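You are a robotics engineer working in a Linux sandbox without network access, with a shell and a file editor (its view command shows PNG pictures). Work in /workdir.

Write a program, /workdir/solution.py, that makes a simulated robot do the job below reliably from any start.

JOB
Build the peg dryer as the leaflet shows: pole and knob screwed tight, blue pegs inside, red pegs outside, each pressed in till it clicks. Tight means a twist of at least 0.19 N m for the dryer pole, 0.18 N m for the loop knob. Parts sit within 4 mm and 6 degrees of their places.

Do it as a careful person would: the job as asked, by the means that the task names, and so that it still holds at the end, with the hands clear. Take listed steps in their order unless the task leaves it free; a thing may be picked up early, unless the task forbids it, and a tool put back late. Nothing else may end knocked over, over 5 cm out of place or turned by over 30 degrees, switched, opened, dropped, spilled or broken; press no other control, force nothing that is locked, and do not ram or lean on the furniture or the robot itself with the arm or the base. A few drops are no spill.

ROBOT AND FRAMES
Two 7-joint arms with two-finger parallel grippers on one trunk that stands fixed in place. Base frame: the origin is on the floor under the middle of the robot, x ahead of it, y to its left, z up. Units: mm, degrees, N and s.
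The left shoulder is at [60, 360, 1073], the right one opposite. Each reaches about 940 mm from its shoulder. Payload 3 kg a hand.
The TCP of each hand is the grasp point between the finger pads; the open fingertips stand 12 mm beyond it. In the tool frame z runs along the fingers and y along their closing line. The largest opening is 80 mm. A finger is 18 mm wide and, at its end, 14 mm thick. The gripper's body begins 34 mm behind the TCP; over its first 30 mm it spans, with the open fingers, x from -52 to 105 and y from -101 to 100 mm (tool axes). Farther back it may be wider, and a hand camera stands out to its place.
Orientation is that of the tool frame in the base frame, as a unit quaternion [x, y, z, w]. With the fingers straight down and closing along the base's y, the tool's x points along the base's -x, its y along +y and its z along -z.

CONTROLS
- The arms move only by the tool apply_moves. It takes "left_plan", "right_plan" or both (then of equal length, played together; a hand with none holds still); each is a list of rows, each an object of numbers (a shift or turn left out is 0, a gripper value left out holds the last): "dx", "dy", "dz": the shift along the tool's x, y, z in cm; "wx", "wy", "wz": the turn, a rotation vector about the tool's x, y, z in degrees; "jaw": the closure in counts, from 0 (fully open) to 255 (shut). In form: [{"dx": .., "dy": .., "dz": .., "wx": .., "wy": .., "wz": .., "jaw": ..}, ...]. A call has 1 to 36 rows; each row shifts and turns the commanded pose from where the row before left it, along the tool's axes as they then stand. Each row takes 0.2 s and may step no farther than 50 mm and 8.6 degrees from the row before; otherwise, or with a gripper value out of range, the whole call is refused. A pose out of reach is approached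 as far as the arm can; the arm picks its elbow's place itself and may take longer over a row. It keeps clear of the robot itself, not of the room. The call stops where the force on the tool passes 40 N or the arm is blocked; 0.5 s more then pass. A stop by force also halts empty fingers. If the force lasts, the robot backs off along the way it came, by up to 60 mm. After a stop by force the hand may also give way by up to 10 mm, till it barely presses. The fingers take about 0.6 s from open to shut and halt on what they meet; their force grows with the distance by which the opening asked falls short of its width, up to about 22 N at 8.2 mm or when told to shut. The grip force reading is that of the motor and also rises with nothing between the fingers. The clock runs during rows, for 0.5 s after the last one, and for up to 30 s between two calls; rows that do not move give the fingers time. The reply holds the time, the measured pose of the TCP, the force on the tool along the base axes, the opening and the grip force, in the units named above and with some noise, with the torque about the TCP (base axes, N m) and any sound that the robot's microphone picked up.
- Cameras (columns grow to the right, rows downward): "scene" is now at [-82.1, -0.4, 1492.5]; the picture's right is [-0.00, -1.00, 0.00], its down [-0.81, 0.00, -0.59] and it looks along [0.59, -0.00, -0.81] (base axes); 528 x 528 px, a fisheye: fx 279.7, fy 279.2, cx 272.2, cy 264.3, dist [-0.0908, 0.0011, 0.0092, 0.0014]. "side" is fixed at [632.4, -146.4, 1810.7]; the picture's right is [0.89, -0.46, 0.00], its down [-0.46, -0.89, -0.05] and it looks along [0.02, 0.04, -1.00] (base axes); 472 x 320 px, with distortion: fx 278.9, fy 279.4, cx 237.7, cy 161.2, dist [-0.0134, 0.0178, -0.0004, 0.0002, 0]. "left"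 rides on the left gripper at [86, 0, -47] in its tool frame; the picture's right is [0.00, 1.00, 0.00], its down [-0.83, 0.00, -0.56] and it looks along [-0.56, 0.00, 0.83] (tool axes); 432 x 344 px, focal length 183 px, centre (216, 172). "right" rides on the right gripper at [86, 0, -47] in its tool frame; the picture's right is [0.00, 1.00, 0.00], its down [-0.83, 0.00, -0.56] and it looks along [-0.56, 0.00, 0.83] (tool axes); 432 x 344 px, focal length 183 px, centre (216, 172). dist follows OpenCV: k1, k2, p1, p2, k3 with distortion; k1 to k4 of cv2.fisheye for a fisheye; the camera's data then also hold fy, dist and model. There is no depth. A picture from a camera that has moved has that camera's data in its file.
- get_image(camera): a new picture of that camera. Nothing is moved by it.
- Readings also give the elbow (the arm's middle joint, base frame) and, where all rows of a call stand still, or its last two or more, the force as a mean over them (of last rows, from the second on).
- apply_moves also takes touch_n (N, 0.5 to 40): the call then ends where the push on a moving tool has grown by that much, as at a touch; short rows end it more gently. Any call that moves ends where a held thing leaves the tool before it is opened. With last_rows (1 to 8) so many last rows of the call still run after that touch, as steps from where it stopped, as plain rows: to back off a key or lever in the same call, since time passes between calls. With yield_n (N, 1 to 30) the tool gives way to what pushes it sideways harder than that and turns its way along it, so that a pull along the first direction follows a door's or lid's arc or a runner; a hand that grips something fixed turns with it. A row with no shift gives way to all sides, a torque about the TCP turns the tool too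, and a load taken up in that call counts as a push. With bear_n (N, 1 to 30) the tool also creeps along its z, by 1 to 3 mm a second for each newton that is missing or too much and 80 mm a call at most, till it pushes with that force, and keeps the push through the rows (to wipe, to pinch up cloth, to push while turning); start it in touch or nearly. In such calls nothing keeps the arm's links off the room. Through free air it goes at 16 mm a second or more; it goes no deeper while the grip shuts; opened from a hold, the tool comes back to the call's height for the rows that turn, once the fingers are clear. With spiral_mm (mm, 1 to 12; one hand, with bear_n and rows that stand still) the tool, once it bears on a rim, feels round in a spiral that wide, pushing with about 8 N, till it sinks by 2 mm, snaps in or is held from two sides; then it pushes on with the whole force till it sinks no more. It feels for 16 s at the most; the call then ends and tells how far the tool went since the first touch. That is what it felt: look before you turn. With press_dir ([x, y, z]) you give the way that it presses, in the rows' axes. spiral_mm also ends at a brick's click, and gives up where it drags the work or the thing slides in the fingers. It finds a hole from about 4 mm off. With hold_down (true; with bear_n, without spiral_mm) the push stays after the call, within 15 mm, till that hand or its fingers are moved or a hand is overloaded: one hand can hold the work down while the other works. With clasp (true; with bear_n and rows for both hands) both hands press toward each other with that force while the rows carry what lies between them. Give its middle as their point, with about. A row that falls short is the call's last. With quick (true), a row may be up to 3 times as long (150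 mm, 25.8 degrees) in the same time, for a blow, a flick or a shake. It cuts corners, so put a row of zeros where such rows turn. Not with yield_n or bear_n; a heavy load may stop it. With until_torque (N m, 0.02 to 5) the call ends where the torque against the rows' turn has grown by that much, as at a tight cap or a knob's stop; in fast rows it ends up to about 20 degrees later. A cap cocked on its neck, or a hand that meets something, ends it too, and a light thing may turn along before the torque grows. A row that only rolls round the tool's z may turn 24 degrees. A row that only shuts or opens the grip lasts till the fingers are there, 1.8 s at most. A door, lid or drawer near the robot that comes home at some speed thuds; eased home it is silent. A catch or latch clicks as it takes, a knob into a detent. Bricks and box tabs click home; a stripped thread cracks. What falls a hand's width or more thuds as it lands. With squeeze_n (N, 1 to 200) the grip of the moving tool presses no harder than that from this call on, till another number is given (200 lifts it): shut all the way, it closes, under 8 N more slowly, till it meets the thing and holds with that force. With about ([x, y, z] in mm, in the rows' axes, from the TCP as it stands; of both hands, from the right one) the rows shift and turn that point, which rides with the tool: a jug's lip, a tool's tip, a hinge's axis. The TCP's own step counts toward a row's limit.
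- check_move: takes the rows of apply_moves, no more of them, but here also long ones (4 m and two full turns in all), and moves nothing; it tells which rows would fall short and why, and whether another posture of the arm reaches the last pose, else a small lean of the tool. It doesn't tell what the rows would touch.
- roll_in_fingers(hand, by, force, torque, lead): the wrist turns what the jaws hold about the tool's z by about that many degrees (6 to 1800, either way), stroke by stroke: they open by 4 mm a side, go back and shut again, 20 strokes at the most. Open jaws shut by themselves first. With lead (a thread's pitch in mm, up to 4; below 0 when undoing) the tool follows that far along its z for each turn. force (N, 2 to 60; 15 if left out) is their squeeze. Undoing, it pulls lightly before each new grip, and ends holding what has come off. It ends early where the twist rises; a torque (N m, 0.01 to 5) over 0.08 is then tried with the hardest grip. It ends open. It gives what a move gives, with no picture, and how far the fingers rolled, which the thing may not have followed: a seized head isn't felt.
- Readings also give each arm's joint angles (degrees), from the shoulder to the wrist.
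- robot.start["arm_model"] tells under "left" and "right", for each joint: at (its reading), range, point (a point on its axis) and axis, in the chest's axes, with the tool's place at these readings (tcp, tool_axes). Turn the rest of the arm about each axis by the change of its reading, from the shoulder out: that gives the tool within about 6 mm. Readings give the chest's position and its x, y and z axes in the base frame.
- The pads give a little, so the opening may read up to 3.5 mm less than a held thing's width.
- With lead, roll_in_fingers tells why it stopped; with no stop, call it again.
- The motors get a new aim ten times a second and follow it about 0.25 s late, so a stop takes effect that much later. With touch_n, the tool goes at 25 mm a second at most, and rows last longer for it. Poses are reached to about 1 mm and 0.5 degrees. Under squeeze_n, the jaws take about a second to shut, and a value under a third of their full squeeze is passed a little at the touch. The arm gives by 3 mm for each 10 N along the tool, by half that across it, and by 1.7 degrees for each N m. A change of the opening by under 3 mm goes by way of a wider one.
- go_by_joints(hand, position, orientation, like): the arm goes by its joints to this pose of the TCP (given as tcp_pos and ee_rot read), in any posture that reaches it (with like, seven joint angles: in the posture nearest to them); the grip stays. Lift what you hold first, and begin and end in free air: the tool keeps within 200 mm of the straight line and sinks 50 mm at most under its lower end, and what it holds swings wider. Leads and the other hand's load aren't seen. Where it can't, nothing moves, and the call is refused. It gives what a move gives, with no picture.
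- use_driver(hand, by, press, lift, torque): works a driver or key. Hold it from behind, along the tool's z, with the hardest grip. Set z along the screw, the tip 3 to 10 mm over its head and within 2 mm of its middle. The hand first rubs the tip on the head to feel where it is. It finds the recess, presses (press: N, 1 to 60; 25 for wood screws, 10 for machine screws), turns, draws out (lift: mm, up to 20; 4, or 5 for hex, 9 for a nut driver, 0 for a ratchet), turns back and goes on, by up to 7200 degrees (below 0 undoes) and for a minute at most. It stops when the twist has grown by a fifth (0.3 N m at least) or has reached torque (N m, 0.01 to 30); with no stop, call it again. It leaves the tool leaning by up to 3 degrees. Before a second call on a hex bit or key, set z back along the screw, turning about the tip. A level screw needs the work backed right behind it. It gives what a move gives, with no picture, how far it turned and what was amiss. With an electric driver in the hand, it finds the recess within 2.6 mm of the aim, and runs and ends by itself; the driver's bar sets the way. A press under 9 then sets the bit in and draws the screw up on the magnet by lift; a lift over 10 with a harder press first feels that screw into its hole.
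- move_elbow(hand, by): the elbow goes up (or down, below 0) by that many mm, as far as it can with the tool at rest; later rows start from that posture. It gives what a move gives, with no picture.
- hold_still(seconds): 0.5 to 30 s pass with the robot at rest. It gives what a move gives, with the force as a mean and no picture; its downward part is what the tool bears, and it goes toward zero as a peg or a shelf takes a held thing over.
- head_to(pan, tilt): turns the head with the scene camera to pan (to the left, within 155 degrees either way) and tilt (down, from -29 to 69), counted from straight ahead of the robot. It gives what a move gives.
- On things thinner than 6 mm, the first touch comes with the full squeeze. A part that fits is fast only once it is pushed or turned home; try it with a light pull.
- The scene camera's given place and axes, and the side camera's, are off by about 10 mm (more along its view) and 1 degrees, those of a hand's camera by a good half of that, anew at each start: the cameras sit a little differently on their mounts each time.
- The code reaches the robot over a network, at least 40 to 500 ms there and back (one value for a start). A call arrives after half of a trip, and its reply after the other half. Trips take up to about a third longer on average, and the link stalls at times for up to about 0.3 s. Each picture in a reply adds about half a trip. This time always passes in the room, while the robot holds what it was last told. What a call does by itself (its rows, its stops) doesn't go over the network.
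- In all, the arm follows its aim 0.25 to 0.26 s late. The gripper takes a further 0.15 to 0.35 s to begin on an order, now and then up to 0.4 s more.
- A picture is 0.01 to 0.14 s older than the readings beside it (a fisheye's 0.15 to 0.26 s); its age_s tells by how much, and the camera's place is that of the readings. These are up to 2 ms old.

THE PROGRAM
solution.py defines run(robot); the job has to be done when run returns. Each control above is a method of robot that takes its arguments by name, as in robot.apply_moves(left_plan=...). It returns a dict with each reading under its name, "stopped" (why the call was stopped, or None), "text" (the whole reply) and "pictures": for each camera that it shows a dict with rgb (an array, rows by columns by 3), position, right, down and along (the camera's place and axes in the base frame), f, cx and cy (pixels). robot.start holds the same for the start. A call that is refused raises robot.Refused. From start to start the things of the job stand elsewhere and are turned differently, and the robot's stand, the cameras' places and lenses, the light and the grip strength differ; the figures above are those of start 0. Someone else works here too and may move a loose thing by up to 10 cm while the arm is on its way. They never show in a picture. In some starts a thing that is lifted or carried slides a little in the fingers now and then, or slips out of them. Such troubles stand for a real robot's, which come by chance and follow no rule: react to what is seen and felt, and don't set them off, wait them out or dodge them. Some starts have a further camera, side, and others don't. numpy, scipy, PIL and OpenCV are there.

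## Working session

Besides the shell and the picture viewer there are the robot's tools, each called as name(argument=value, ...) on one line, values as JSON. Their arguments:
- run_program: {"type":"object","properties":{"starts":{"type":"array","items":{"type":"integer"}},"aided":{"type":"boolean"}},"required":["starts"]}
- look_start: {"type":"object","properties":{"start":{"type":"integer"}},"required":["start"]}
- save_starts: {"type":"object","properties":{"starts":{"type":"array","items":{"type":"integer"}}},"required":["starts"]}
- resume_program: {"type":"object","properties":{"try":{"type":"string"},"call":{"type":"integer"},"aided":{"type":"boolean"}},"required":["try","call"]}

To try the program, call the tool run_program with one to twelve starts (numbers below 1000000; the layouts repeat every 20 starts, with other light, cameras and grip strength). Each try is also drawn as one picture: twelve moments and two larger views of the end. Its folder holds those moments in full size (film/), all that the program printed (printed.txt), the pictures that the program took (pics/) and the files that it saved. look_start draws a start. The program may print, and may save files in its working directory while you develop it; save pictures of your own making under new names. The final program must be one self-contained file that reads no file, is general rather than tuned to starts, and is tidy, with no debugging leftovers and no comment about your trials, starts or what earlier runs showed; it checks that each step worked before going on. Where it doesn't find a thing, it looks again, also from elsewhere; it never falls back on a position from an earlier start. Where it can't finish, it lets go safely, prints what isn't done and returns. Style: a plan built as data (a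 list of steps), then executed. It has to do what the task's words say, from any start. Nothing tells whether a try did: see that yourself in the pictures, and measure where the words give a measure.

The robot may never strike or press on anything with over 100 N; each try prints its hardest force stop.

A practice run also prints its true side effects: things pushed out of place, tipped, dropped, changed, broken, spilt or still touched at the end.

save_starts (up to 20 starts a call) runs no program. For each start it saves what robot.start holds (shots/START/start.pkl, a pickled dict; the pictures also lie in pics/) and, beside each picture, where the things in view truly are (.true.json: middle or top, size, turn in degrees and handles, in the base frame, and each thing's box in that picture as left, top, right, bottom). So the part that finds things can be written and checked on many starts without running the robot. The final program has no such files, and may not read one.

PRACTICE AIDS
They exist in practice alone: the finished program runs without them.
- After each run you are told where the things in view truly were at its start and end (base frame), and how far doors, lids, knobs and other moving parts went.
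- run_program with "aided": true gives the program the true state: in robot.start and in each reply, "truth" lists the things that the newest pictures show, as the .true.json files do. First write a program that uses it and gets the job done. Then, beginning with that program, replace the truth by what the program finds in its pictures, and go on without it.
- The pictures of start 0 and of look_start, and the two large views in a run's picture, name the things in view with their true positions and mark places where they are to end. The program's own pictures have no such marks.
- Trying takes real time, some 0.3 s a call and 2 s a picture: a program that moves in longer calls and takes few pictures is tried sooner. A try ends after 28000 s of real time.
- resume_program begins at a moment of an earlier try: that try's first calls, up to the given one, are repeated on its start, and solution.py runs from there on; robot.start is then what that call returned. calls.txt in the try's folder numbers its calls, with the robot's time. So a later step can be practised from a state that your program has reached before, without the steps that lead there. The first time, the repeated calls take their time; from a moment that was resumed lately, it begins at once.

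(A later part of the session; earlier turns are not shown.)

```bash
cd /workdir; cat src/f_job.py
```

```text
# ----------------------------------------------------------------------------------------
# The job

STANDOFF = 60
HOVER = 25
STROKE = 285

# The torques at which three strokes in turn have to end for a part to count as tight, in N m.
TORQUES = (0.28, 0.25, 0.25)

# Sideways tries, along and across the camera's direction, where a part catches on the way in.
NUDGES = [(0, 0), (0.9, 0), (-0.9, 0), (0, 0.8), (0, -0.8), (1.8, 0), (-1.8, 0), (1, 1.2), (-1, -1.2), (1, -1.2),
          (-1, 1.2), (2.7, 0), (-2.7, 0), (0, 1.8), (0, -1.8)]

# Where a held part may be let go: what that costs, the part's pose, entry and play as for a seat, how far the
# hand may lean there, and, if it is not a seat, the pose in which the part then settles.
Place = namedtuple("Place", "cost pose entry play lean settled", defaults=[None])

# A grip on the dryer's axis: the TCP's height on the part, the width there, the hand's lean and the turn to be made.
Grip = namedtuple("Grip", "height width lean sweep", defaults=[0, 0])
HANDLES = {"knob": Grip(18, 30), "pole": Grip(197, 7.4), "foot": Grip(36, 9.6)}


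class Job(Bench):

    # Choosing grasps and places

    def room_for_foot(self, spots):
        """How near the foot's middle would be to other things at each spot.  What lies on the foot goes along."""
        things = [body for body in self.loose + self.fixtures if body.kind != "foot" and not self.on_foot(body)]
        points = np.vstack([body.points[:, :2] for body in things])
        return np.array([norm(points - spot, axis=1).min() for spot in spots])

    def choose_spot(self):
        """A free place for the foot where both arms reach all round the dryer."""
        spots = WORK_SPOT + grid(np.arange(0, 60, 5), steps(80, 5))[:, :2]
        crowding = np.maximum(0, 96 - self.room_for_foot(spots))
        self.spot = spots[np.argmin(norm(spots - WORK_SPOT, axis=1) + 10 * crowding)]

    def spot_away_from(self, part):
        """A place for the dryer, far from the part, to which a hand can carry it in a straight line."""
        start = self.built["foot"].middle[:2]
        needed = np.minimum([79] * 9 + [86], self.room_for_foot([start]) + np.arange(10) - 3)
        spots = [spot for spot in WORK_SPOT + grid(np.arange(-20, 160, 20), steps(180, 20))[:, :2]
                 if min(norm(spot - hand.shoulder[:2]) for hand in self.hands.values()) < 770
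                 and norm(spot - self.spot) > 30 and all(self.room_for_foot(np.linspace(start, spot, 10)) > needed)]
        if not spots:
            raise Trouble("the %s can't be gripped where it lies" % part.kind)
        return max(spots, key=lambda spot: min(280, norm(spot - part.middle[:2])) - norm(spot - start) / 4)

    def seat_places(self, seat, hand, hold):
        """The turns that the part may have in its seat.  A screw should leave the wrist room for its first turn."""
        kind, pose = KINDS[seat.kind], self.seat_pose(seat)
        poses = [pose @ spin for spin in spins(kind.period)]
        costs = [(WRIST_TURN - hand.twist(pose @ inv(hold))) / 5 if seat.pitch else 0 for pose in poses]
        return [Place(cost, pose, seat.entry, seat.play, kind.lean) for cost, pose in zip(costs, poses)]

    def free_spots(self, part):
        """Roomy spots for either hand, with their costs: where the parts were laid out, or beside the board there."""
        corners = np.array([home.middle[:2] for home in self.homes])
        (near, right), (far, left) = corners.min(0), corners.max(0)
        across = [*np.arange(right, left + 25, 35), right - 135, left + 135]
        spots = grid(np.arange(near + 10, far, 35), across, [self.table])[:, :3]
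        points = np.vstack([body.points[::3, :2] for body in self.bodies if body is not part])
        rooms = np.array([min(norm(points - xy, axis=1).min(), norm(xy - self.spot) - 110) for xy in spots[:, :2]])
        costs = 1 + np.maximum(0, 70 - rooms) / 2 + 1000 * (rooms < 25)
        found = []
        for hand in self.hands.values():
            reach = np.abs(norm(spots[:, :2] - hand.shoulder[:2], axis=1) - 640) / 8
            found += sorted(zip(costs + reach, spots), key=lambda option: option[0])[:10]
        return found

    def clutters_at_home(self, without=None):
        """The clutter for each hand as it will be with the dryer on its spot."""
        way = shift(*(self.spot - self.built["foot"].middle[:2])) if self.astray() else np.eye(4)
        bodies = [body for body in self.loose + self.fixtures if body is not without]
        bodies += [body.copy(way @ body.pose) for body in self.built.values()]
        return [Clutter(hand, bodies, self.table) for hand in self.hands.values()]

    def resting_places(self, part, hold, stage, spots):
        """Where the part may be laid down in a rest of that stage, or without a stage, just as it is held.
        It is brought to 10 mm above these, since the fingers may reach lower than it does."""
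        kind, places = KINDS[part.kind], []
        if stage == 0 and part.kind != "pole" and kind.stand:
            entry = RACK_HEIGHT - kind.stand - 10 if "peg" in part.kind else 10
            places = [Place(0, shift(z=10) @ home.pose @ spin, entry, 15, MOST_LEAN, home.pose)
                      for home in self.vacant_homes(part.kind, part) for spin in spins(kind.period)]
        as_held = grounded(part.kind, down(0) @ hold)
        for slant, released, settled in [(0, as_held, as_held)] if stage is None else attitudes(part.kind, hold, stage):
            for cost, spot in spots:
                places += [Place(cost + slant, shift(z=10) @ frame @ released, 5, 25, MOST_LEAN, frame @ settled)
                           for frame in (shift(*spot) @ spin for spin in spins(30))]
        return places

    def taking(self, clutter, part, grasp):
        tool = part.pose @ grasp.approach
        cost = clutter.cost([tool @ shift(z=-back) for back in (0, STANDOFF / 2, STANDOFF)], grasp.opening)
        cost += sum(100 for snag in self.snags if separation(tool, snag) < 50)
        if cost < np.inf and not np.allclose(grasp.pose, grasp.approach):
            return cost if part.copy(shift(z=3) @ tool @ inv(grasp.pose)).clearance(clutter.bodies) > 0 else np.inf
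        return cost

    def best_place(self, clutter, part, grasp, places, yaw, onward=None, margin=1.5):
        """The cost of the best of the places for a part held in that grasp, and that place.
        With onward, a clutter for each hand, one of them must be able to take the part up again from there."""
        def extra(place):
            tool = place.pose @ grasp.pose
            laid = place.settled is not None and part.copy(place.settled)
            if laid and place.cost and laid.clearance(clutter.bodies) < 8:
                return np.inf
            tools = [tool, shift(z=place.entry + HOVER) @ tool, tool @ shift(z=-STANDOFF)]
            cost = clutter.cost(tools, opening_for(grasp.width), margin)
            if onward and cost < np.inf:
                options = [(30 * (other.hand is not self.user), (other, laid, again))
                           for other in onward for again in grasps(laid, True)]
                cost += cheapest(options, lambda option: self.taking(*option), 10)[0]
            return cost

        options = [(place.cost + abs(clutter.hand.yaw(place.pose @ grasp.pose) - yaw) / 25, place)
                   for place in places if lean_of(place.pose @ grasp.pose) < place.lean]
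        return cheapest(options, extra, 20 if onward else 0)

    def best_grasp(self, hand, part, places, onward=None):
        """The best grasp with which that hand can take the part to one of the places, which depend on the hold."""
        clutter = self.clutter(hand, part)

        def extra(grasp):
            cost, yaw = self.taking(clutter, part, grasp), hand.yaw(part.pose @ grasp.approach)
            if cost < np.inf:
                cost += self.best_place(clutter, part, grasp, places(inv(grasp.pose)), yaw, onward)[0]
            return cost

        options = [(grasp.cost + abs(hand.yaw(part.pose @ grasp.approach) - hand.yaw(hand.aim)) / 25, grasp)
                   for grasp in grasps(part)]
        return cheapest(options, extra, 40 if onward else 0)[1]

    def plan(self, parts, seat):
        """A hand, a part and a grasp that take the part to the seat, or else to where it lies better; or None."""
        for hand, part in itertools.product(self.both_hands(), parts):
            grasp = self.best_grasp(hand, part, lambda hold: self.seat_places(seat, hand, hold))
            if grasp:
                return hand, part, grasp
        for part in parts:
            spots, onward = self.free_spots(part), self.clutters_at_home(part)
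            stages = range(KINDS[part.kind].rests[rest_of(part)[0]].stage + 1)
            for stage, hand in itertools.product(stages, self.both_hands()):
                grasp = self.best_grasp(hand, part, lambda hold: self.resting_places(part, hold, stage, spots), onward)
                if grasp:
                    return hand, part, grasp
        return None

    def place_for_load(self, places, onward=None):
        hand = self.hand
        held = hand.grasp._replace(pose=inv(hand.hold))
        return self.best_place(self.clutter(), hand.load, held, places, hand.yaw(hand.aim), onward, -1.5)[1]

    # Handling the parts

    def reach_in(self, goal, what):
        """Moves the open fingers round a part, feeling for anything in the way."""
        hand = self.hand
        if hand.path().to(goal @ shift(z=-5), pace=5).to(goal, pace=2.5).rest(1).run(touch_n=5):
            if norm(place_of(hand.pose) - place_of(goal)) > 4:
                self.snags.append(goal)
                raise Trouble("the fingers met something on the way to the " + what)
            hand.path().back(1, 1).rest(1).run()

    def lift_for(self, part):
        """How far the part must rise to be free of its holder or seat."""
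        others = [body for body in self.bodies if body is not part]
        rises = (rise for rise in range(10, 91, 10) if part.copy(shift(z=rise) @ part.pose).clearance(others, 8) > 6)
        return next(rises, 10)

    def pick(self, part, grasp):
        hand = self.hand
        for reach in (15, 6):
            self.travel(part.pose @ grasp.approach @ shift(z=-STANDOFF), grasp.opening)
            if self.locate(part, hand.look(), reach) < 3:
                break
        self.reach_in(part.pose @ grasp.approach, part.kind)
        self.locate(part, hand.look(), 6)
        off = inv(hand.pose) @ part.pose @ grasp.approach
        if norm(place_of(off)[:2]) > 2.5:
            hand.path().to(hand.aim @ shift(*place_of(off)[:2]), pace=3).rest(1).run(touch_n=5)
            off = inv(hand.pose) @ part.pose @ grasp.approach
        start, lift = hand.aim, self.lift_for(part)
        self.loose.remove(part)
        hand.load, hand.grasp = part, grasp
        hand.hold = hand.gripped = shift(off[0, 3], 0, off[2, 3]) @ turn(y=rotvec(off)[1]) @ inv(grasp.pose)
        hand.path().jaw(0).up(6, 3).up(lift - 6, 12).run()
        if not hand.holds(grasp.width):
            hand.load = None
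            hand.path().to(start, pace=5).run(touch_n=4)
            raise Trouble("the fingers missed the %s" % part.kind)

    def let_go(self, width):
        self.hand.load = None
        self.hand.path().jaw(opening_for(width)).back(STANDOFF, 15).rest(2).run()

    def lower(self, place):
        """Lowers the held part into the place by touch, trying a little aside where it catches."""
        hand, height = self.hand, place.entry + 2
        tool = place.pose @ inv(hand.hold)
        ahead = turn(z=hand.yaw(tool))[:3, :2]
        for nudge in NUDGES:
            goal = shift(*(ahead @ nudge)) @ tool
            path = hand.path().to(shift(z=height + 2) @ goal, pace=5).rest(1)
            if not path.to(shift(z=-place.play - 10) @ goal, pace=3).run(touch_n=5):
                raise Trouble("the %s met nothing at its place" % hand.load.kind)
            height = hand.pose[2, 3] - tool[2, 3]
            if height < place.play:
                return
            if height > place.entry + 8:
                break
        raise Trouble("the %s does not go into its place" % hand.load.kind)

    def set_down(self):
        """Lays the held part down where it can best be taken up again."""
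        hand, part = self.hand, self.hand.load
        spots, onward = self.free_spots(part), self.clutters_at_home()
        for stage, again in [(0, onward), (1, onward), (2, onward), (0, None), (None, None)]:
            place = self.place_for_load(self.resting_places(part, hand.hold, stage, spots), again)
            if place:
                break
        else:
            raise Trouble("there is no place to lay the %s down" % part.kind)
        self.travel(shift(z=place.entry + HOVER) @ place.pose @ inv(hand.hold))
        self.check_load(hand.look())
        self.lower(place)
        self.let_go(hand.grasp.width)
        _, found = self.inspect(part.kind, part.copy(place.settled).middle)
        if found:
            self.loose.append(found)

    def sits_in(self, part, seat):
        """Whether a loose part has already got into the seat; a peg may still stand proud."""
        off = inv(self.seat_pose(seat)) @ part.pose
        return (norm(off[:2, 3]) < 4 and -4 < off[2, 3] < seat.play + 13 * ("peg" in seat.kind) and tilt_of(off) < 10
                and (seat.kind != "arm" or abs(yaw_of(off)) < 10))

    def fetch(self, seat):
        """Gets a part into the fingers of a hand, held so that it can go into the seat.  Strays are taken first.
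        One that lies badly is laid down better, and the dryer is carried aside if it is in the way.
        Returns False if a part turns out to be in the seat already."""
        for _ in range(8):
            if self.hand.load:
                if self.place_for_load(self.seat_places(seat, self.hand, self.hand.hold)):
                    return True
                self.set_down()
                self.centre_dryer()
            if self.missing(seat.kind):
                self.take_stock(seat.kind)
            if not seat.onto:
                self.choose_spot()
            parts = sorted((part for part in self.loose if part.kind == seat.kind),
                           key=lambda part: norm(place_of(part.pose) - place_of(self.seat_pose(seat))))
            if parts and self.sits_in(parts[0], seat):
                self.loose.remove(parts[0])
                self.built[seat.name] = parts[0]
                return False
            strays = [part for part in parts if all(norm(part.middle - home.middle) > 20 for home in self.homes)]
            plan = self.plan(strays, seat) or self.plan(parts, seat)
            if plan:
                self.take_over(plan[0])
                self.pick(plan[1], plan[2])
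            elif parts and self.built and not self.astray():
                self.carry_dryer(self.spot_away_from(parts[0]))
            else:
                raise Trouble("no %s is to be seen where it can be gripped" % seat.kind)
        raise Trouble("the %s can't be gripped so that it goes in" % seat.kind)

    def bring(self, seat):
        """Carries the held part to just above its seat, looking at both.  Returns the place to lower it into."""
        hand = self.hand
        for looks in range(5):
            place = self.place_for_load(self.seat_places(seat, hand, hand.hold))
            if not place:
                raise Trouble("there is no way to bring the %s to its place" % seat.name)
            above = shift(z=seat.entry + HOVER) @ place.pose @ inv(hand.hold)
            off = inv(hand.aim) @ above
            if looks and norm(place_of(off)) < 3 and norm(rotvec(off)) < 3:
                return place
            self.travel(above)
            view = hand.look()
            if not self.check_load(view):
                raise Trouble("the %s is not properly in the fingers" % seat.kind)
            if seat.onto:
                self.track_dryer([view])
        raise Trouble("the %s does not keep still" % seat.kind)

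    def click(self, name):
        for force in (12, 14):
            if not self.hand.heard_click():
                self.hand.path().up(-9, 1).run(touch_n=force)
        if self.hand.heard_click():
            self.fast.add(name)

    def press_home(self, seat):
        """Presses on the head of a peg that has not been heard to click."""
        hand, peg = self.hand, self.built[seat.name]
        clutter, head = self.clutter(without=peg), self.seat_pose(seat) @ shift(z=peg.shape.height + 12)
        options = [(pitch + abs(hand.twist(head @ spin @ down(0))) / 25, head @ spin @ down(0, pitch))
                   for spin in spins(0) for pitch in (0, 15)]
        tool = cheapest(options, lambda tool: clutter.cost([tool, shift(z=40) @ tool], 0))[1]
        if tool is None:
            raise Trouble("there is no way to press on the " + seat.name)
        self.travel(shift(z=40) @ tool, 0)
        hand.path().to(shift(z=-4) @ tool, pace=3).run(touch_n=4)
        self.click(seat.name)
        peg.pose = self.seat_pose(seat)
        hand.path().up(STANDOFF, 15).jaw(40).run()

    def start_thread(self, seat):
        """Gives the held part a first turn about its own axis, and tries with a light pull whether it holds."""
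        hand = self.hand
        hand.path().swing(hand.load.middle, min(265, hand.twist(hand.aim) + 145), 7.5, seat.pitch).run()
        rest = hand.aim
        if not hand.path().up(5, 0.8).run(touch_n=3):
            raise Trouble("the thread of the %s did not take" % seat.name)
        hand.path().to(rest, pace=2).run()

    def check_seated(self, seat, play):
        """Looks whether the part sits as deep as it should.  One that does not is counted as astray."""
        if self.measure_height(seat, play) >= play:
            del self.built[seat.name]
            raise Trouble("the %s does not sit in its place" % seat.name)

    def install(self, name):
        seat = SEATS[name]
        if name not in self.built and self.fetch(seat):
            hand, part = self.hand, self.hand.load
            self.lower(self.bring(seat))
            if "peg" in seat.kind:
                self.click(name)
            if seat.pitch:
                self.start_thread(seat)
            pose = self.seat_pose(seat)
            part.pose = pose @ shift(z=max(0, part.pose[2, 3] - pose[2, 3]) if seat.pitch else 0)
            self.built[name] = part
            self.let_go(hand.grasp.width)
        if "peg" in seat.kind and name not in self.fast:
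            self.press_home(seat)
        self.check_seated(seat, seat.play + 2 if seat.pitch else 3)

    # Turning the screwed parts

    def axis(self, name):
        return shift(*self.built.get("pole", self.built["foot"]).middle[:2], self.built[name].pose[2, 3])

    def close_in(self, name, grip):
        """Brings the open fingers round the dryer's axis, placed so that the hand can make the grip's turn.
        Returns the tool's pose relative to the part's axis."""
        hand, clutter, axis = self.hand, self.clutter(), self.axis(name)

        def extra(tool):
            turned = [axis @ turn(z=-angle) @ tool for angle in np.linspace(0, grip.sweep, grip.sweep // 15 + 1)]
            if any(abs(hand.twist(a) - hand.twist(b)) > 90 for a, b in zip(turned, turned[1:])):
                return np.inf
            backs = [turned[end] @ shift(z=-STANDOFF) for end in (0, -1)]
            return clutter.cost(turned + backs, opening_for(grip.width), 0)

        tools = [spin @ shift(z=grip.height) @ down(0, grip.lean) for spin in spins(5)]
        options = [(abs(hand.twist(axis @ tool) + 60 * hand.sign - grip.sweep / 2) / 20, tool) for tool in tools]
        tool = cheapest(options, extra)[1]
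        if tool is None:
            raise Trouble("there is no way to get a grip on the " + name)
        self.travel(axis @ tool @ shift(z=-STANDOFF), opening_for(grip.width))
        self.track_dryer([hand.look()])
        self.reach_in(self.axis(name) @ tool, name)
        return tool

    def clasp(self, name, grip, tool, press):
        """Centres the open fingers on the part, shuts them and presses down by that many mm."""
        hand = self.hand
        self.track_dryer([hand.look()])
        hand.path().to(self.axis(name) @ tool, pace=3).jaw(0).up(-press, 1).run()
        if not hand.holds(grip.width):
            raise Trouble("the fingers missed the " + name)

    def screw_down(self, name, grip):
        """Turns a part whose thread has taken, stroke by stroke, until it resists."""
        hand, seat, part = self.hand, SEATS[name], self.built[name]
        tool, feed = self.close_in(name, grip), seat.pitch * STROKE / 360
        for _ in range(int(seat.play / feed) + 2):
            self.clasp(name, grip, tool, 0.5)
            resists = hand.path().roll(STROKE, seat.pitch).run(until_torque=0.08)
            height = part.pose[2, 3] - self.seat_pose(seat)[2, 3]
            part.pose = shift(z=-min(feed, height)) @ part.pose
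            if resists and height < 2 + feed:
                break
            turned = hand.twist(self.axis(name) @ tool) - hand.twist(hand.aim)
            hand.path().jaw(opening_for(grip.width)).roll(-turned).to(self.axis(name) @ tool).run()
        self.let_go(grip.width)
        part.pose = self.seat_pose(seat)
        height = self.measure_height(seat, 4)
        if 4 <= height < np.inf:
            part.pose = shift(z=height) @ part.pose
            raise Trouble("the %s still stands proud" % name)

    def tighten(self, name, grip):
        """Turns a part slowly until the torque has ended three strokes, each with a new grip."""
        hand, tool, stops = self.hand, self.close_in(name, grip), 0
        for _ in range(14):
            self.clasp(name, grip, tool, 1.5)
            axis, yaw = place_of(self.axis(name)), hand.yaw(hand.aim)
            stops += hand.path().swing(axis, grip.sweep, 2.5).run(until_torque=TORQUES[stops])
            if stops == len(TORQUES):
                self.fast.add(name)
                return self.let_go(grip.width)
            hand.path().jaw(opening_for(grip.width)).swing(axis, hand.yaw(hand.aim) - yaw, 7).up(1.5, 2).run()
        raise Trouble("the %s does not get tight" % name)

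    # After a trouble

    def back_off(self):
        """Up and away from whatever the hand was at.  A part that does not come along is left where it is."""
        hand = self.hand
        if hand.load:
            start = hand.aim
            if hand.slack(shift(z=20) @ start) < 0 or not hand.path().up(self.lift_for(hand.load), 3).run(touch_n=14):
                return
            hand.load = None
            hand.path().to(start, pace=2).run()
        path = hand.path().jaw(min(80, hand.width + 14))
        with contextlib.suppress(Trouble):
            path.back(40 if hand.slack(hand.aim @ shift(z=-40)) > 0 else 0, 5).run(touch_n=8)

    def carry_dryer(self, spot):
        """Carries what is built to the spot, just clear of the table, with the hand that reaches best."""
        foot = self.built["foot"]
        ends = np.array([spot, foot.middle[:2]])
        self.take_over(min(self.hands.values(), key=lambda hand: norm(ends - hand.shoulder[:2], axis=1).max()))
        self.study()
        hand, name = self.hand, next(name for name in HANDLES if name in self.built)
        self.clasp(name, HANDLES[name], self.close_in(name, HANDLES[name]), 0)
        start, way = place_of(hand.pose), spot - foot.middle[:2]
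        hand.path().up(9, 2).rest(2).run()
        hand.path().to(shift(*way) @ hand.aim, pace=5).run(touch_n=6)
        hand.path().up(-12, 1.5).run(touch_n=8)
        self.shift_dryer(place_of(hand.pose) - start)
        self.let_go(HANDLES[name].width)
        self.study()

    def astray(self):
        return "foot" in self.built and norm(self.built["foot"].middle[:2] - self.spot) > 25

    def centre_dryer(self):
        if self.astray():
            if self.room_for_foot([self.spot])[0] < 79:
                self.choose_spot()
            self.carry_dryer(self.spot)

    def recover(self, afresh):
        """Gets ready to try a step again.  With afresh, a held part is laid down, to be gripped anew."""
        self.mishap = np.r_[place_of(self.hand.pose)[:2], self.table + 10]
        self.back_off()
        if self.hand.load and (afresh or self.astray() or self.hand is not self.user):
            self.set_down()
        if self.built and not self.astray():
            self.take_over(self.user)
            self.study()

    def empty_hand(self):
        if self.hand.load:
            self.set_down()


# ----------------------------------------------------------------------------------------
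# The plan

Step = namedtuple("Step", "title hand action details", defaults=[{}])
PLAN = [
    Step("move the hands aside", "left", Job.clear_the_view),
    Step("find the parts on the left", "left", Job.survey,
         dict(kinds=("hub", "disc", "arm", "knob"), marks=("hub", "disc"))),
    Step("find the parts on the right", "right", Job.survey,
         dict(kinds=("foot", "dish", "blue peg", "red peg", "pole"), marks=("blue peg", "red peg"))),
    Step("look for parts that are still missing", "right", Job.find_the_rest),
    Step("stand the foot within reach", "right", Job.install, dict(name="foot")),
    Step("lay the dish on the foot", "right", Job.install, dict(name="dish")),
    Step("start the pole on its thread", "right", Job.install, dict(name="pole")),
    Step("screw the pole down", "right", Job.screw_down, dict(name="pole", grip=Grip(170, 12, 0, STROKE))),
    Step("tighten the pole", "right", Job.tighten, dict(name="pole", grip=Grip(138, 36, 60, 45))),
    Step("measure the pole", "left", Job.study),
    Step("put the hub on", "left", Job.install, dict(name="hub")),
    *[Step("put %s in" % name, "left", Job.install, dict(name=name)) for name in ARMS],
    Step("lay the disc on", "left", Job.install, dict(name="disc")),
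    Step("start the knob on its thread", "left", Job.install, dict(name="knob")),
    Step("screw the knob down", "left", Job.screw_down, dict(name="knob", grip=Grip(17, 30, 0, STROKE))),
    Step("tighten the knob", "left", Job.tighten, dict(name="knob", grip=Grip(16, 30, 0, 85))),
    Step("measure the arms", "right", Job.study),
    *[Step("press in the " + name, "right", Job.install, dict(name=name)) for name in SEATS if "peg" in name],
    Step("take the hands away", "right", Job.park),
]
ATTEMPTS = 10


def attempt(job, robot, step):
    """Does a step, trying again after a trouble.  Returns whether it got done."""
    job.user = job.hands[step.hand]
    for count in range(ATTEMPTS):
        try:
            if count:
                job.recover(afresh=count % 2 == 0)
            job.centre_dryer()
            job.take_over(job.user)
            step.action(job, **step.details)
            return True
        except (Trouble, robot.Refused) as trouble:
            print("%s: %s" % (step.title, trouble))
    return False


def run(robot):
    job = Job(robot)
    for index, step in enumerate(PLAN):
        if not attempt(job, robot, step):
            for action in (job.back_off, job.empty_hand, job.park):
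                with contextlib.suppress(Trouble, robot.Refused):
                    action()
            print("Not done:", "; ".join(left.title for left in PLAN[index:]))
            return
        print("done:", step.title)
```

```bash
cd /workdir; cat src/a_geom.py; cat src/d_parts.py
```

```text
"""Builds the peg dryer with two arms.

Every part is a small solid model.  The hand cameras find the parts by their outlines and
measure them by their edges; each part is then gripped, measured in the fingers, carried
over its place and seated by touch.  PLAN, at the end, lists the steps.
"""
import contextlib
import copy
import functools
import itertools
import re
from collections import namedtuple

import cv2
import numpy as np
from scipy.spatial.transform import Rotation

inv = np.linalg.inv
norm = np.linalg.norm


class Trouble(Exception):
    """Something did not go as planned; the step is tried again from what is known now."""


# ----------------------------------------------------------------------------------------
# Poses: 4 x 4 matrices, in mm and degrees

def shift(x=0.0, y=0.0, z=0.0):
    pose = np.eye(4)
    pose[:3, 3] = x, y, z
    return pose


def turn(x=0.0, y=0.0, z=0.0):
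    pose = np.eye(4)
    pose[:3, :3] = cv2.Rodrigues(np.radians([x, y, z]))[0]
    return pose


def down(yaw, pitch=0.0):
    """Fingers down, the camera looking along yaw; pitch swings the fingertips that way."""
    return turn(z=yaw) @ turn(y=180 - pitch)


def about(frame, motion):
    """A motion given in the frame's axes, as a motion in the base frame."""
    return frame @ motion @ inv(frame)


def moved(pose, points):
    return points @ np.swapaxes(pose[..., :3, :3], -1, -2) + pose[..., None, :3, 3]


def place_of(pose):
    return pose[:3, 3]


def rotvec(pose):
    return Rotation.from_matrix(pose[:3, :3]).as_rotvec(degrees=True)


def yaw_of(pose):
    return np.degrees(np.arctan2(pose[1, 0] - pose[0, 1], pose[0, 0] + pose[1, 1]))


def angle_between(a, b):
    return np.degrees(np.arccos(np.clip(a @ b / norm(a) / norm(b), -1, 1)))


def separation(a, b):
    """How far apart two poses are, in mm, with a degree counting for about three."""
    return norm((a - b)[:3] * [130, 130, 130, 1])


def tilt_of(pose):
    return np.degrees(np.arccos(np.clip(pose[2, 2], -1, 1)))


def lean_of(tool):
    return 180 - tilt_of(tool)


def wrap(angle, period=360.0):
    return (angle + period / 2) % period - period / 2


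def steps(reach, step):
    count = int(round(reach / step))
    return np.arange(-count, count + 1) * step


def grid(x=(0,), y=(0,), z=(0,), wx=(0,), wy=(0,), wz=(0,)):
    """All combinations of the given shifts and turns, one a row."""
    return np.stack(np.meshgrid(x, y, z, wx, wy, wz), -1).reshape(-1, 6).astype(float)


def spins(period):
    """The turns about z that leave a thing of that period the same; 0 stands for a round thing."""
    return [turn(z=angle) for angle in range(0, 360, period or 15)]


def motions(rows):
    stack = np.tile(np.eye(4), (len(rows), 1, 1))
    stack[:, :3, :3] = Rotation.from_rotvec(rows[:, 3:], degrees=True).as_matrix()
    stack[:, :3, 3] = rows[:, :3]
    return stack


# ----------------------------------------------------------------------------------------
# Solid models.  Edge samples are rows of a point and the edge's direction there.

SPACING = 2.5
SKIN = 0.25


def line(a, b):
    a, b = np.array(a, float), np.array(b, float)
    count = max(1, int(norm(b - a) / SPACING))
    along = (np.arange(count)[:, None] + 1) / (count + 1)
    return np.hstack([a + along * (b - a), np.tile((b - a) / norm(b - a), (count, 1))])


def ring(radius, z):
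    angle = np.linspace(0, 2 * np.pi, max(20, int(2 * np.pi * radius / SPACING)), endpoint=False)
    c, s = np.cos(angle), np.sin(angle)
    return np.c_[radius * c, radius * s, z + 0 * c, -s, c, 0 * c]


def slab(low, high, eye, rays):
    a, b = (low - eye) / (rays + 1e-9), (high - eye) / (rays + 1e-9)
    return np.minimum(a, b), np.maximum(a, b)


class Solid:
    """A convex solid in its own frame, with holes right through it."""

    def __init__(self, at, holes):
        self.at = np.eye(4) if at is None else at
        self.back = inv(self.at)
        self.holes = holes

    def crossing(self, eye, rays, grow):
        """Where the rays from the eye enter and leave, in ray lengths."""
        return self.span(moved(self.back, eye[None])[0], rays @ self.at[:3, :3], grow)

    def hides(self, eye, rays, filled):
        enter, leave = self.crossing(eye, rays, -SKIN)
        leave = leave if filled else np.minimum(leave, 1)
        hidden = (enter > 0) & (enter < leave)
        for hole in () if filled else self.holes:
            first, last = hole.crossing(eye, rays, SKIN)
            hidden &= (first > enter) | (last < leave)
        return hidden

    def distance(self, points):
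        outside = self.outside(moved(self.back, points))
        for hole in self.holes:
            within = -hole.outside(moved(hole.back, points))[..., :-1].max(-1)
            outside[..., 0] = np.maximum(outside[..., 0], within)
        return norm(np.maximum(outside, 0), axis=-1) + np.minimum(outside.max(-1), 0)

    def edges(self, eye=None):
        rows = self.corners
        if eye is not None:
            rows = np.vstack([rows, *self.flanks(moved(self.back, eye[None])[0])])
        rows = np.hstack([moved(self.at, rows[:, :3]), rows[:, 3:] @ self.at[:3, :3].T])
        return np.vstack([rows] + [hole.edges() for hole in self.holes])


class Block(Solid):
    def __init__(self, x, y, z, at=None, holes=()):
        super().__init__(at, holes)
        self.low, self.high = np.array([x, y, z], float).T
        pairs = itertools.combinations(np.array(list(itertools.product(x, y, z))), 2)
        self.corners = np.vstack([line(a, b) for a, b in pairs if np.count_nonzero(a != b) == 1])

    def span(self, eye, rays, grow):
        enter, leave = slab(self.low - grow, self.high + grow, eye, rays)
        return enter.max(1), leave.min(1)

    def outside(self, points):
        return np.maximum(self.low - points, points - self.high)

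    def flanks(self, eye):
        return []


class Rod(Solid):
    """A cylinder along z, or a cone where the lower radius is given.  Rims are the ends that show as edges."""

    def __init__(self, radius, z, lower=None, at=None, holes=(), rims=(0, 1)):
        super().__init__(at, holes)
        self.z, self.radii = z, (lower or radius, radius)
        self.corners = np.vstack([np.zeros((0, 6))] + [ring(self.radii[end], z[end]) for end in rims])

    def span(self, eye, rays, grow):
        enter, leave = slab(self.z[0] - grow, self.z[1] + grow, eye[2], rays[:, 2])
        square = (rays[:, :2] ** 2).sum(1) + 1e-9
        middle = -(rays[:, :2] @ eye[:2]) / square
        half = middle ** 2 - (eye[:2] @ eye[:2] - (min(self.radii) + grow) ** 2) / square
        half = np.sign(half) * np.sqrt(np.abs(half))
        return np.maximum(enter, middle - half), np.minimum(leave, middle + half)

    def outside(self, points):
        x, y, z = np.moveaxis(points, -1, 0)
        return np.stack([np.hypot(x, y) - max(self.radii), np.maximum(self.z[0] - z, z - self.z[1])], -1)

    def flanks(self, eye):
        """The two lines along which the sight grazes the mantle."""
        slope = (self.radii[1] - self.radii[0]) / (self.z[1] - self.z[0])
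        cosine = (self.radii[0] + slope * (eye[2] - self.z[0])) / (norm(eye[:2]) + 1e-9)
        if abs(cosine) >= 1:
            return []
        angles = np.arctan2(eye[1], eye[0]) + np.arccos(cosine) * np.array([-1, 1])
        return [line(*[(r * np.cos(a), r * np.sin(a), h) for r, h in zip(self.radii, self.z)]) for a in angles]


def box(x, y, z, **more):
    """A block centred on the z axis."""
    return Block((-x / 2, x / 2), (-y / 2, y / 2), z, **more)


def tube(radius, bore, z):
    return Rod(radius, z, holes=[Rod(bore, z)])


class Shape:
    """Solids, the colour that shows them, and the turn after which they look the same (0: any)."""

    def __init__(self, solids, colour=None, period=0):
        self.solids, self.colour, self.period = solids, colour, period
        self.points = np.vstack([solid.edges(eye)[:, :3] for solid in solids for eye in np.eye(3)[:2] * 1e3])
        self.points = self.points[np.unique(np.round(self.points / 3), axis=0, return_index=True)[1]]
        rims = [solid.edges(np.full(3, 1e3))[:, :3] for solid in solids]
        self.core = np.vstack([(rim[::3] + rim.mean(0)) / 2 for rim in rims])
        self.middle = (self.points.min(0) + self.points.max(0)) / 2
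        self.radius = norm(self.points - self.middle, axis=1).max()
        self.height = self.points[:, 2].max()


class Body:
    def __init__(self, kind, pose, shape=None):
        self.kind, self.pose, self.shape = kind, pose, shape or SHAPES[kind]

    @property
    def middle(self):
        return moved(self.pose, self.shape.middle[None])[0]

    @property
    def points(self):
        return moved(self.pose, self.shape.points)

    def copy(self, pose=None):
        return Body(self.kind, self.pose if pose is None else pose, self.shape)

    def hides(self, eye, points, filled=False):
        """Which points lie behind the body, or with filled, anywhere within its outline."""
        local = moved(inv(self.pose), np.vstack([eye, points]))
        eye, rays = local[0], local[1:] - local[0]
        hidden = np.zeros(len(rays), bool)
        near = norm(np.cross(self.shape.middle - eye, rays), axis=1) < self.shape.radius * norm(rays, axis=1)
        if near.any():
            hidden[near] = np.any([solid.hides(eye, rays[near], filled) for solid in self.shape.solids], 0)
        return hidden

    def distance(self, points):
        local = moved(inv(self.pose), points)
        return np.min([solid.distance(local) for solid in self.shape.solids], 0)

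    def near(self, others, reach=0):
        """Those of the others that may be within reach of the body."""
        middle, reach = self.middle, self.shape.radius + reach
        return [other for other in others
                if other is not self and norm(other.middle - middle) < reach + other.shape.radius]

    def clearance(self, others, most=30):
        """The distance to the nearest of the others, up to most; negative where they overlap."""
        points = self.points
        return min([most] + [min(other.distance(points).min(), self.distance(other.points).min())
                             for other in self.near(others, most)])


PEG = [Rod(6, (0, 7), lower=3.2, rims=[0]), Rod(6, (7, 42), rims=[]), Rod(6.9, (41.7, 54)), Rod(10, (54, 64.3)),
       Rod(8.5, (64.3, 66), lower=10, rims=[1])]
SOCKETS = [box(10.8, 10.8, (0, 22), at=turn(z=a) @ shift(18)) for a in (0, 90, 180, 270)]
LOOP = [Rod(3, (-4, 4), at=shift(z=27) @ turn(y=a) @ shift(12.2), rims=[]) for a in range(-216, 37, 36)]
SHAPES = {
    "foot": Shape([Rod(76, (0.8, 12.4)), Rod(13.8, (14, 20.5)), Rod(4.8, (21.8, 35.4))], "white"),
    "dish": Shape([tube(69.9, 66.4, (0.5, 17.8)), tube(66.4, 14.8, (1.5, 3))], "teal"),
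    "pole": Shape([Rod(15.9, (0.8, 14.6)), Rod(11, (16, 134)), Rod(18, (137, 139.8)), Rod(5.9, (140, 180.5)),
                   Rod(3.7, (181.5, 196.5))], "white"),
    "hub": Shape([box(56, 56, (0, 22), holes=SOCKETS + [Rod(6.5, (0, 22))])], "teal", 90),
    "arm": Shape([Block((-6, 116), (-11, 11), (17, 29), holes=[Rod(7.4, (17, 29), at=shift(x)) for x in (55, 101)]),
                  box(10, 10, (0, 17))], "white", 360),
    "disc": Shape([tube(26.8, 6.5, (0.6, 8.5))], "teal"),
    "knob": Shape([Rod(15.1, (0.8, 17.8))] + LOOP, "white", 180),
    "blue peg": Shape(PEG, "blue"),
    "red peg": Shape(PEG, "red"),
}

# The hand in the tool frame.
PALM = Shape([box(52, 202, (-64, -34)), box(64, 206, (-104, -64)), Block((-52, -26), (-18, 18), (-80, -40)),
              Block((32, 106), (-14, 14), (-84, -34)), Rod(48, (-270, -104))])
FINGER = [((-9.5, 9.5), (0, 14.5), (-6, 12)), ((-10, 10), (4, 19), (-18, -6)), ((-11, 11), (4, 25), (-34, -18))]


@functools.lru_cache(None)
def finger_shape(width):
    return Shape([Block(*spans, side @ shift(y=width / 2)) for side in spins(180) for spans in FINGER])


def fingers_at(tool, width):
    return Body("gripper", tool, finger_shape(round(width)))


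def palm_at(tool):
    return Body("gripper", tool, PALM)


# ----------------------------------------------------------------------------------------
# The parts: how they lie, how they are gripped and where they go

MOST_LEAN = 62

# By how much the fingers may be askew to a part that they will turn straight as they shut.
SKEWS = (0, -25, 25, -50, 50)

# How the fingers take a resting part: its width there, the point of the part over which they close, the height
# of their tips above the part's lowest point, the hand's yaws, skews and sideways lean, and what that grip costs.
Pinch = namedtuple("Pinch", "width point tips yaws skews roll cost", defaults=[(0,), (0,), 0, 0])

# A way in which a part rests on a level surface: how often it must be laid down anew before it can go to its
# seat, how it is turned, its pinches, the hand's pitch for taking it on, and the slants at which it may be let go.
Rest = namedtuple("Rest", "stage turned pinches onward slants", defaults=[(), 0, (0,)])

# How many there are, how high above the table they wait, the turn after which a grip repeats,
# how far the hand may lean at the seat, and the rests.
Kind = namedtuple("Kind", "count stand period lean rests")

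UPRIGHT, AXIS, BOTH_WAYS, CROSSWISE = np.eye(4), (0, 0, 0), (0, 180), (90, 270)
PEG_KIND = Kind(4, 8, 0, 32, [
    Rest(0, UPRIGHT, [Pinch(20, AXIS, 57.5)], slants=()),
    Rest(1, turn(y=85.1), [Pinch(20, (0, 0, 62), 1.5, BOTH_WAYS),
                           Pinch(12.5, (0, 0, 33), 1.5, BOTH_WAYS, SKEWS, cost=30),
                           Pinch(66, (0, 0, 33), 1, CROSSWISE, cost=60)], -45),
    Rest(2, turn(y=180), [Pinch(12, AXIS, 42)], -45, ())])
KINDS = {
    "foot": Kind(1, 0, 0, 32, [Rest(0, UPRIGHT, [Pinch(28, AXIS, 15.5)])]),
    "dish": Kind(1, 0, 0, 32, [Rest(0, UPRIGHT, [Pinch(3.5, (0, 68.2, 0), 4.5, BOTH_WAYS)])]),
    "pole": Kind(1, 8, 0, 12, [
        Rest(0, UPRIGHT, [Pinch(12, AXIS, 157)]),
        Rest(1, turn(y=89.1), [Pinch(12, (0, 0, 166), 2, BOTH_WAYS, SKEWS),
                               *[Pinch(22, (0, 0, z), 4, BOTH_WAYS, SKEWS, cost=40) for z in (35, 85)]], -45)]),
    "hub": Kind(1, 0, 90, 32, [
        Rest(0, UPRIGHT, [Pinch(56, AXIS, 14.5)], slants=(0, 15, 30)),
        Rest(1, turn(y=90), [Pinch(56, (0, 0, 16), 24, BOTH_WAYS),
                             Pinch(22, (0, 0, 11), 36, CROSSWISE, SKEWS, cost=40)], -45)]),
    "arm": Kind(4, 3, 360, 12, [
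        Rest(0, UPRIGHT, [Pinch(22, (18, 0, 0), 20), Pinch(22, (18, 0, 0), 20, (180,), cost=25),
                          *[Pinch(24.5, (50, 0, 0), 15, BOTH_WAYS, roll=roll, cost=40) for roll in (-16, 16)],
                          *[Pinch(22, (x, 0, 0), 20, BOTH_WAYS, SKEWS, cost=60) for x in (18, 78)]], slants=()),
        Rest(0, turn(y=8.7)),
        Rest(1, turn(y=90), [Pinch(22, (22, 0, 30), 79, (180, 0))], 45),
        *[Rest(2, turn(x=side), [Pinch(12, (x, 0, 23), 2, (180, 0), SKEWS) for x in (25, 78)], -45)
          for side in (-90, 90)],
        Rest(2, turn(x=180), [Pinch(22, (x, 0, 23), 1.5, (180, 0), SKEWS) for x in (25, 78)], -45)]),
    "disc": Kind(1, 0, 0, 32, [
        Rest(0, UPRIGHT, [Pinch(54, AXIS, 1.5)], slants=(0, 15, 30)),
        Rest(1, turn(y=90), [Pinch(54, (0, 0, 8), 16, BOTH_WAYS),
                             Pinch(8, (0, 0, 4.5), 38, CROSSWISE, cost=40)], -45)]),
    "knob": Kind(1, 0, 0, 12, [
        Rest(0, UPRIGHT, [Pinch(30, AXIS, 3)], slants=(0, 15, 30)),
        Rest(1, turn(y=90), [Pinch(30, (0, 0, 12), 3, BOTH_WAYS, SKEWS[:3]),
                             Pinch(43, (0, 0, 21.5), 6, CROSSWISE, cost=60)], -45),
        *[Rest(1, turn(y=90) @ turn(z=angle), slants=()) for angle in (45, 90, 135)]]),
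    "blue peg": PEG_KIND,
    "red peg": PEG_KIND,
}

# A way to take a part: what it costs, the tool's pose in the part's frame once the fingers are shut and before,
# and how far apart they are then and before.
Grasp = namedtuple("Grasp", "cost pose approach width opening")


def opening_for(width):
    return min(80, width + (16 if width > 5 else 22))


def grounded(kind, turned):
    """The pose of a part that is turned that way and lies on the plane z = 0, over the origin."""
    points = moved(turned, SHAPES[kind].points)
    middle = (points.min(0) + points.max(0)) / 2
    return shift(-middle[0], -middle[1], 0 if np.allclose(turned, UPRIGHT) else -points[:, 2].min()) @ turned


@functools.lru_cache(None)
def rest_grasps(kind, index, onward):
    """The grasps for one of a kind's rests that keep the hand clear of the part; with onward, just the usual one."""
    rest, found = KINDS[kind].rests[index], []
    part = Body(kind, grounded(kind, rest.turned))
    choices = [(pinch, *choice) for pinch in rest.pinches
               for choice in itertools.product(pinch.yaws, pinch.skews, steps(60 * (not pinch.roll), 15))]
    for pinch, yaw, skew, pitch in [(*choices[0][:3], rest.onward)] if onward else choices:
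        x, y, _ = place_of(part.pose @ shift(*pinch.point))
        height = pinch.tips + 12 * np.cos(np.radians(pitch)) + 9 * abs(np.sin(np.radians(pitch)))
        tool, approach = (shift(x, y, height) @ turn(x=pinch.roll) @ down(yaw + angle, pitch) for angle in (0, skew))
        opening = opening_for((pinch.width + 24 * abs(np.sin(np.radians(skew)))) / np.cos(np.radians(skew)))
        fingers = fingers_at(approach, max(pinch.width + 6, opening - 10))
        if part.clearance([palm_at(tool), palm_at(approach), fingers]) > 1:
            cost = pinch.cost + abs(pitch - rest.onward) * (0.8 if pitch >= rest.onward else 1.2) + 2 * abs(skew)
            found.append(Grasp(cost, inv(part.pose) @ tool, inv(part.pose) @ approach, pinch.width, opening))
    return found


def rest_of(part):
    """Which of its kind's rests the part is nearest to, and the turns about its own axis that match the two."""
    kind, up = KINDS[part.kind], part.pose[2, :3]
    level = turn(z=np.degrees(np.arctan2(up[1], up[0]))) if kind.period == 0 and tilt_of(part.pose) > 1 else UPRIGHT
    matches = [(angle_between(up, (level @ spin)[:3, :3] @ rest.turned[2, :3]), index, level @ spin)
               for index, rest in enumerate(kind.rests) if rest.pinches for spin in spins(kind.period)]
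    least, best, _ = min(matches, key=lambda match: match[0])
    return best, [spin for angle, index, spin in matches if index == best and angle < least + 1]


def grasps(part, onward=False):
    index, turns = rest_of(part)
    return [grasp._replace(pose=spin @ grasp.pose, approach=spin @ grasp.approach)
            for spin in turns for grasp in rest_grasps(part.kind, index, onward)]


def attitudes(kind, hold, stage):
    """How a part that is held so can be laid down in a rest of that stage: the slant, and the part's pose over
    the origin when it is let go and when it has settled."""
    found = []
    for rest in KINDS[kind].rests:
        poses = [rest.turned @ spin for spin in spins(KINDS[kind].period)]
        turned = min(poses, key=lambda pose: lean_of(pose @ inv(hold)))
        for slant in rest.slants if rest.stage == stage else ():
            tool = min((turned @ inv(hold) @ turn(y=angle) for angle in (-slant, slant)), key=lean_of)
            if lean_of(tool) < MOST_LEAN:
                found.append((slant, grounded(kind, tool @ hold), grounded(kind, turned)))
    return found


# A part's place on the dryer: the part it goes on, the pose of the opening in that part's frame, how far the new
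# part's origin ends below that opening, how far above its end it begins to go in, how far above its end it may
# come to rest, and the pitch of its thread.
Seat = namedtuple("Seat", "name kind onto mouth depth entry play pitch", defaults=[0])

ARMS = {"arm 1": 0, "arm 2": 180, "arm 3": 90, "arm 4": 270}
SEATS = {seat.name: seat for seat in [
    Seat("foot", "foot", None, None, 0, 0, 3),
    Seat("dish", "dish", "foot", shift(z=14), 0, 22, 3),
    Seat("pole", "pole", "foot", shift(z=22), 0, 14, 9, pitch=1.5),
    Seat("hub", "hub", "pole", shift(z=182), 42, 57, 3),
    *[Seat(name, "arm", "hub", turn(z=angle) @ shift(18, 0, 22), 17, 17, 4) for name, angle in ARMS.items()],
    Seat("disc", "disc", "pole", shift(z=182), 8, 23, 2.5),
    Seat("knob", "knob", "pole", shift(z=183), 0, 14, 10, pitch=1.25),
    *[Seat("%s on %s" % (kind, name), kind, name, shift(along, 0, 29), 54, 54, 5)
      for kind, along in (("blue peg", 55), ("red peg", 101)) for name in ARMS],
]}
```

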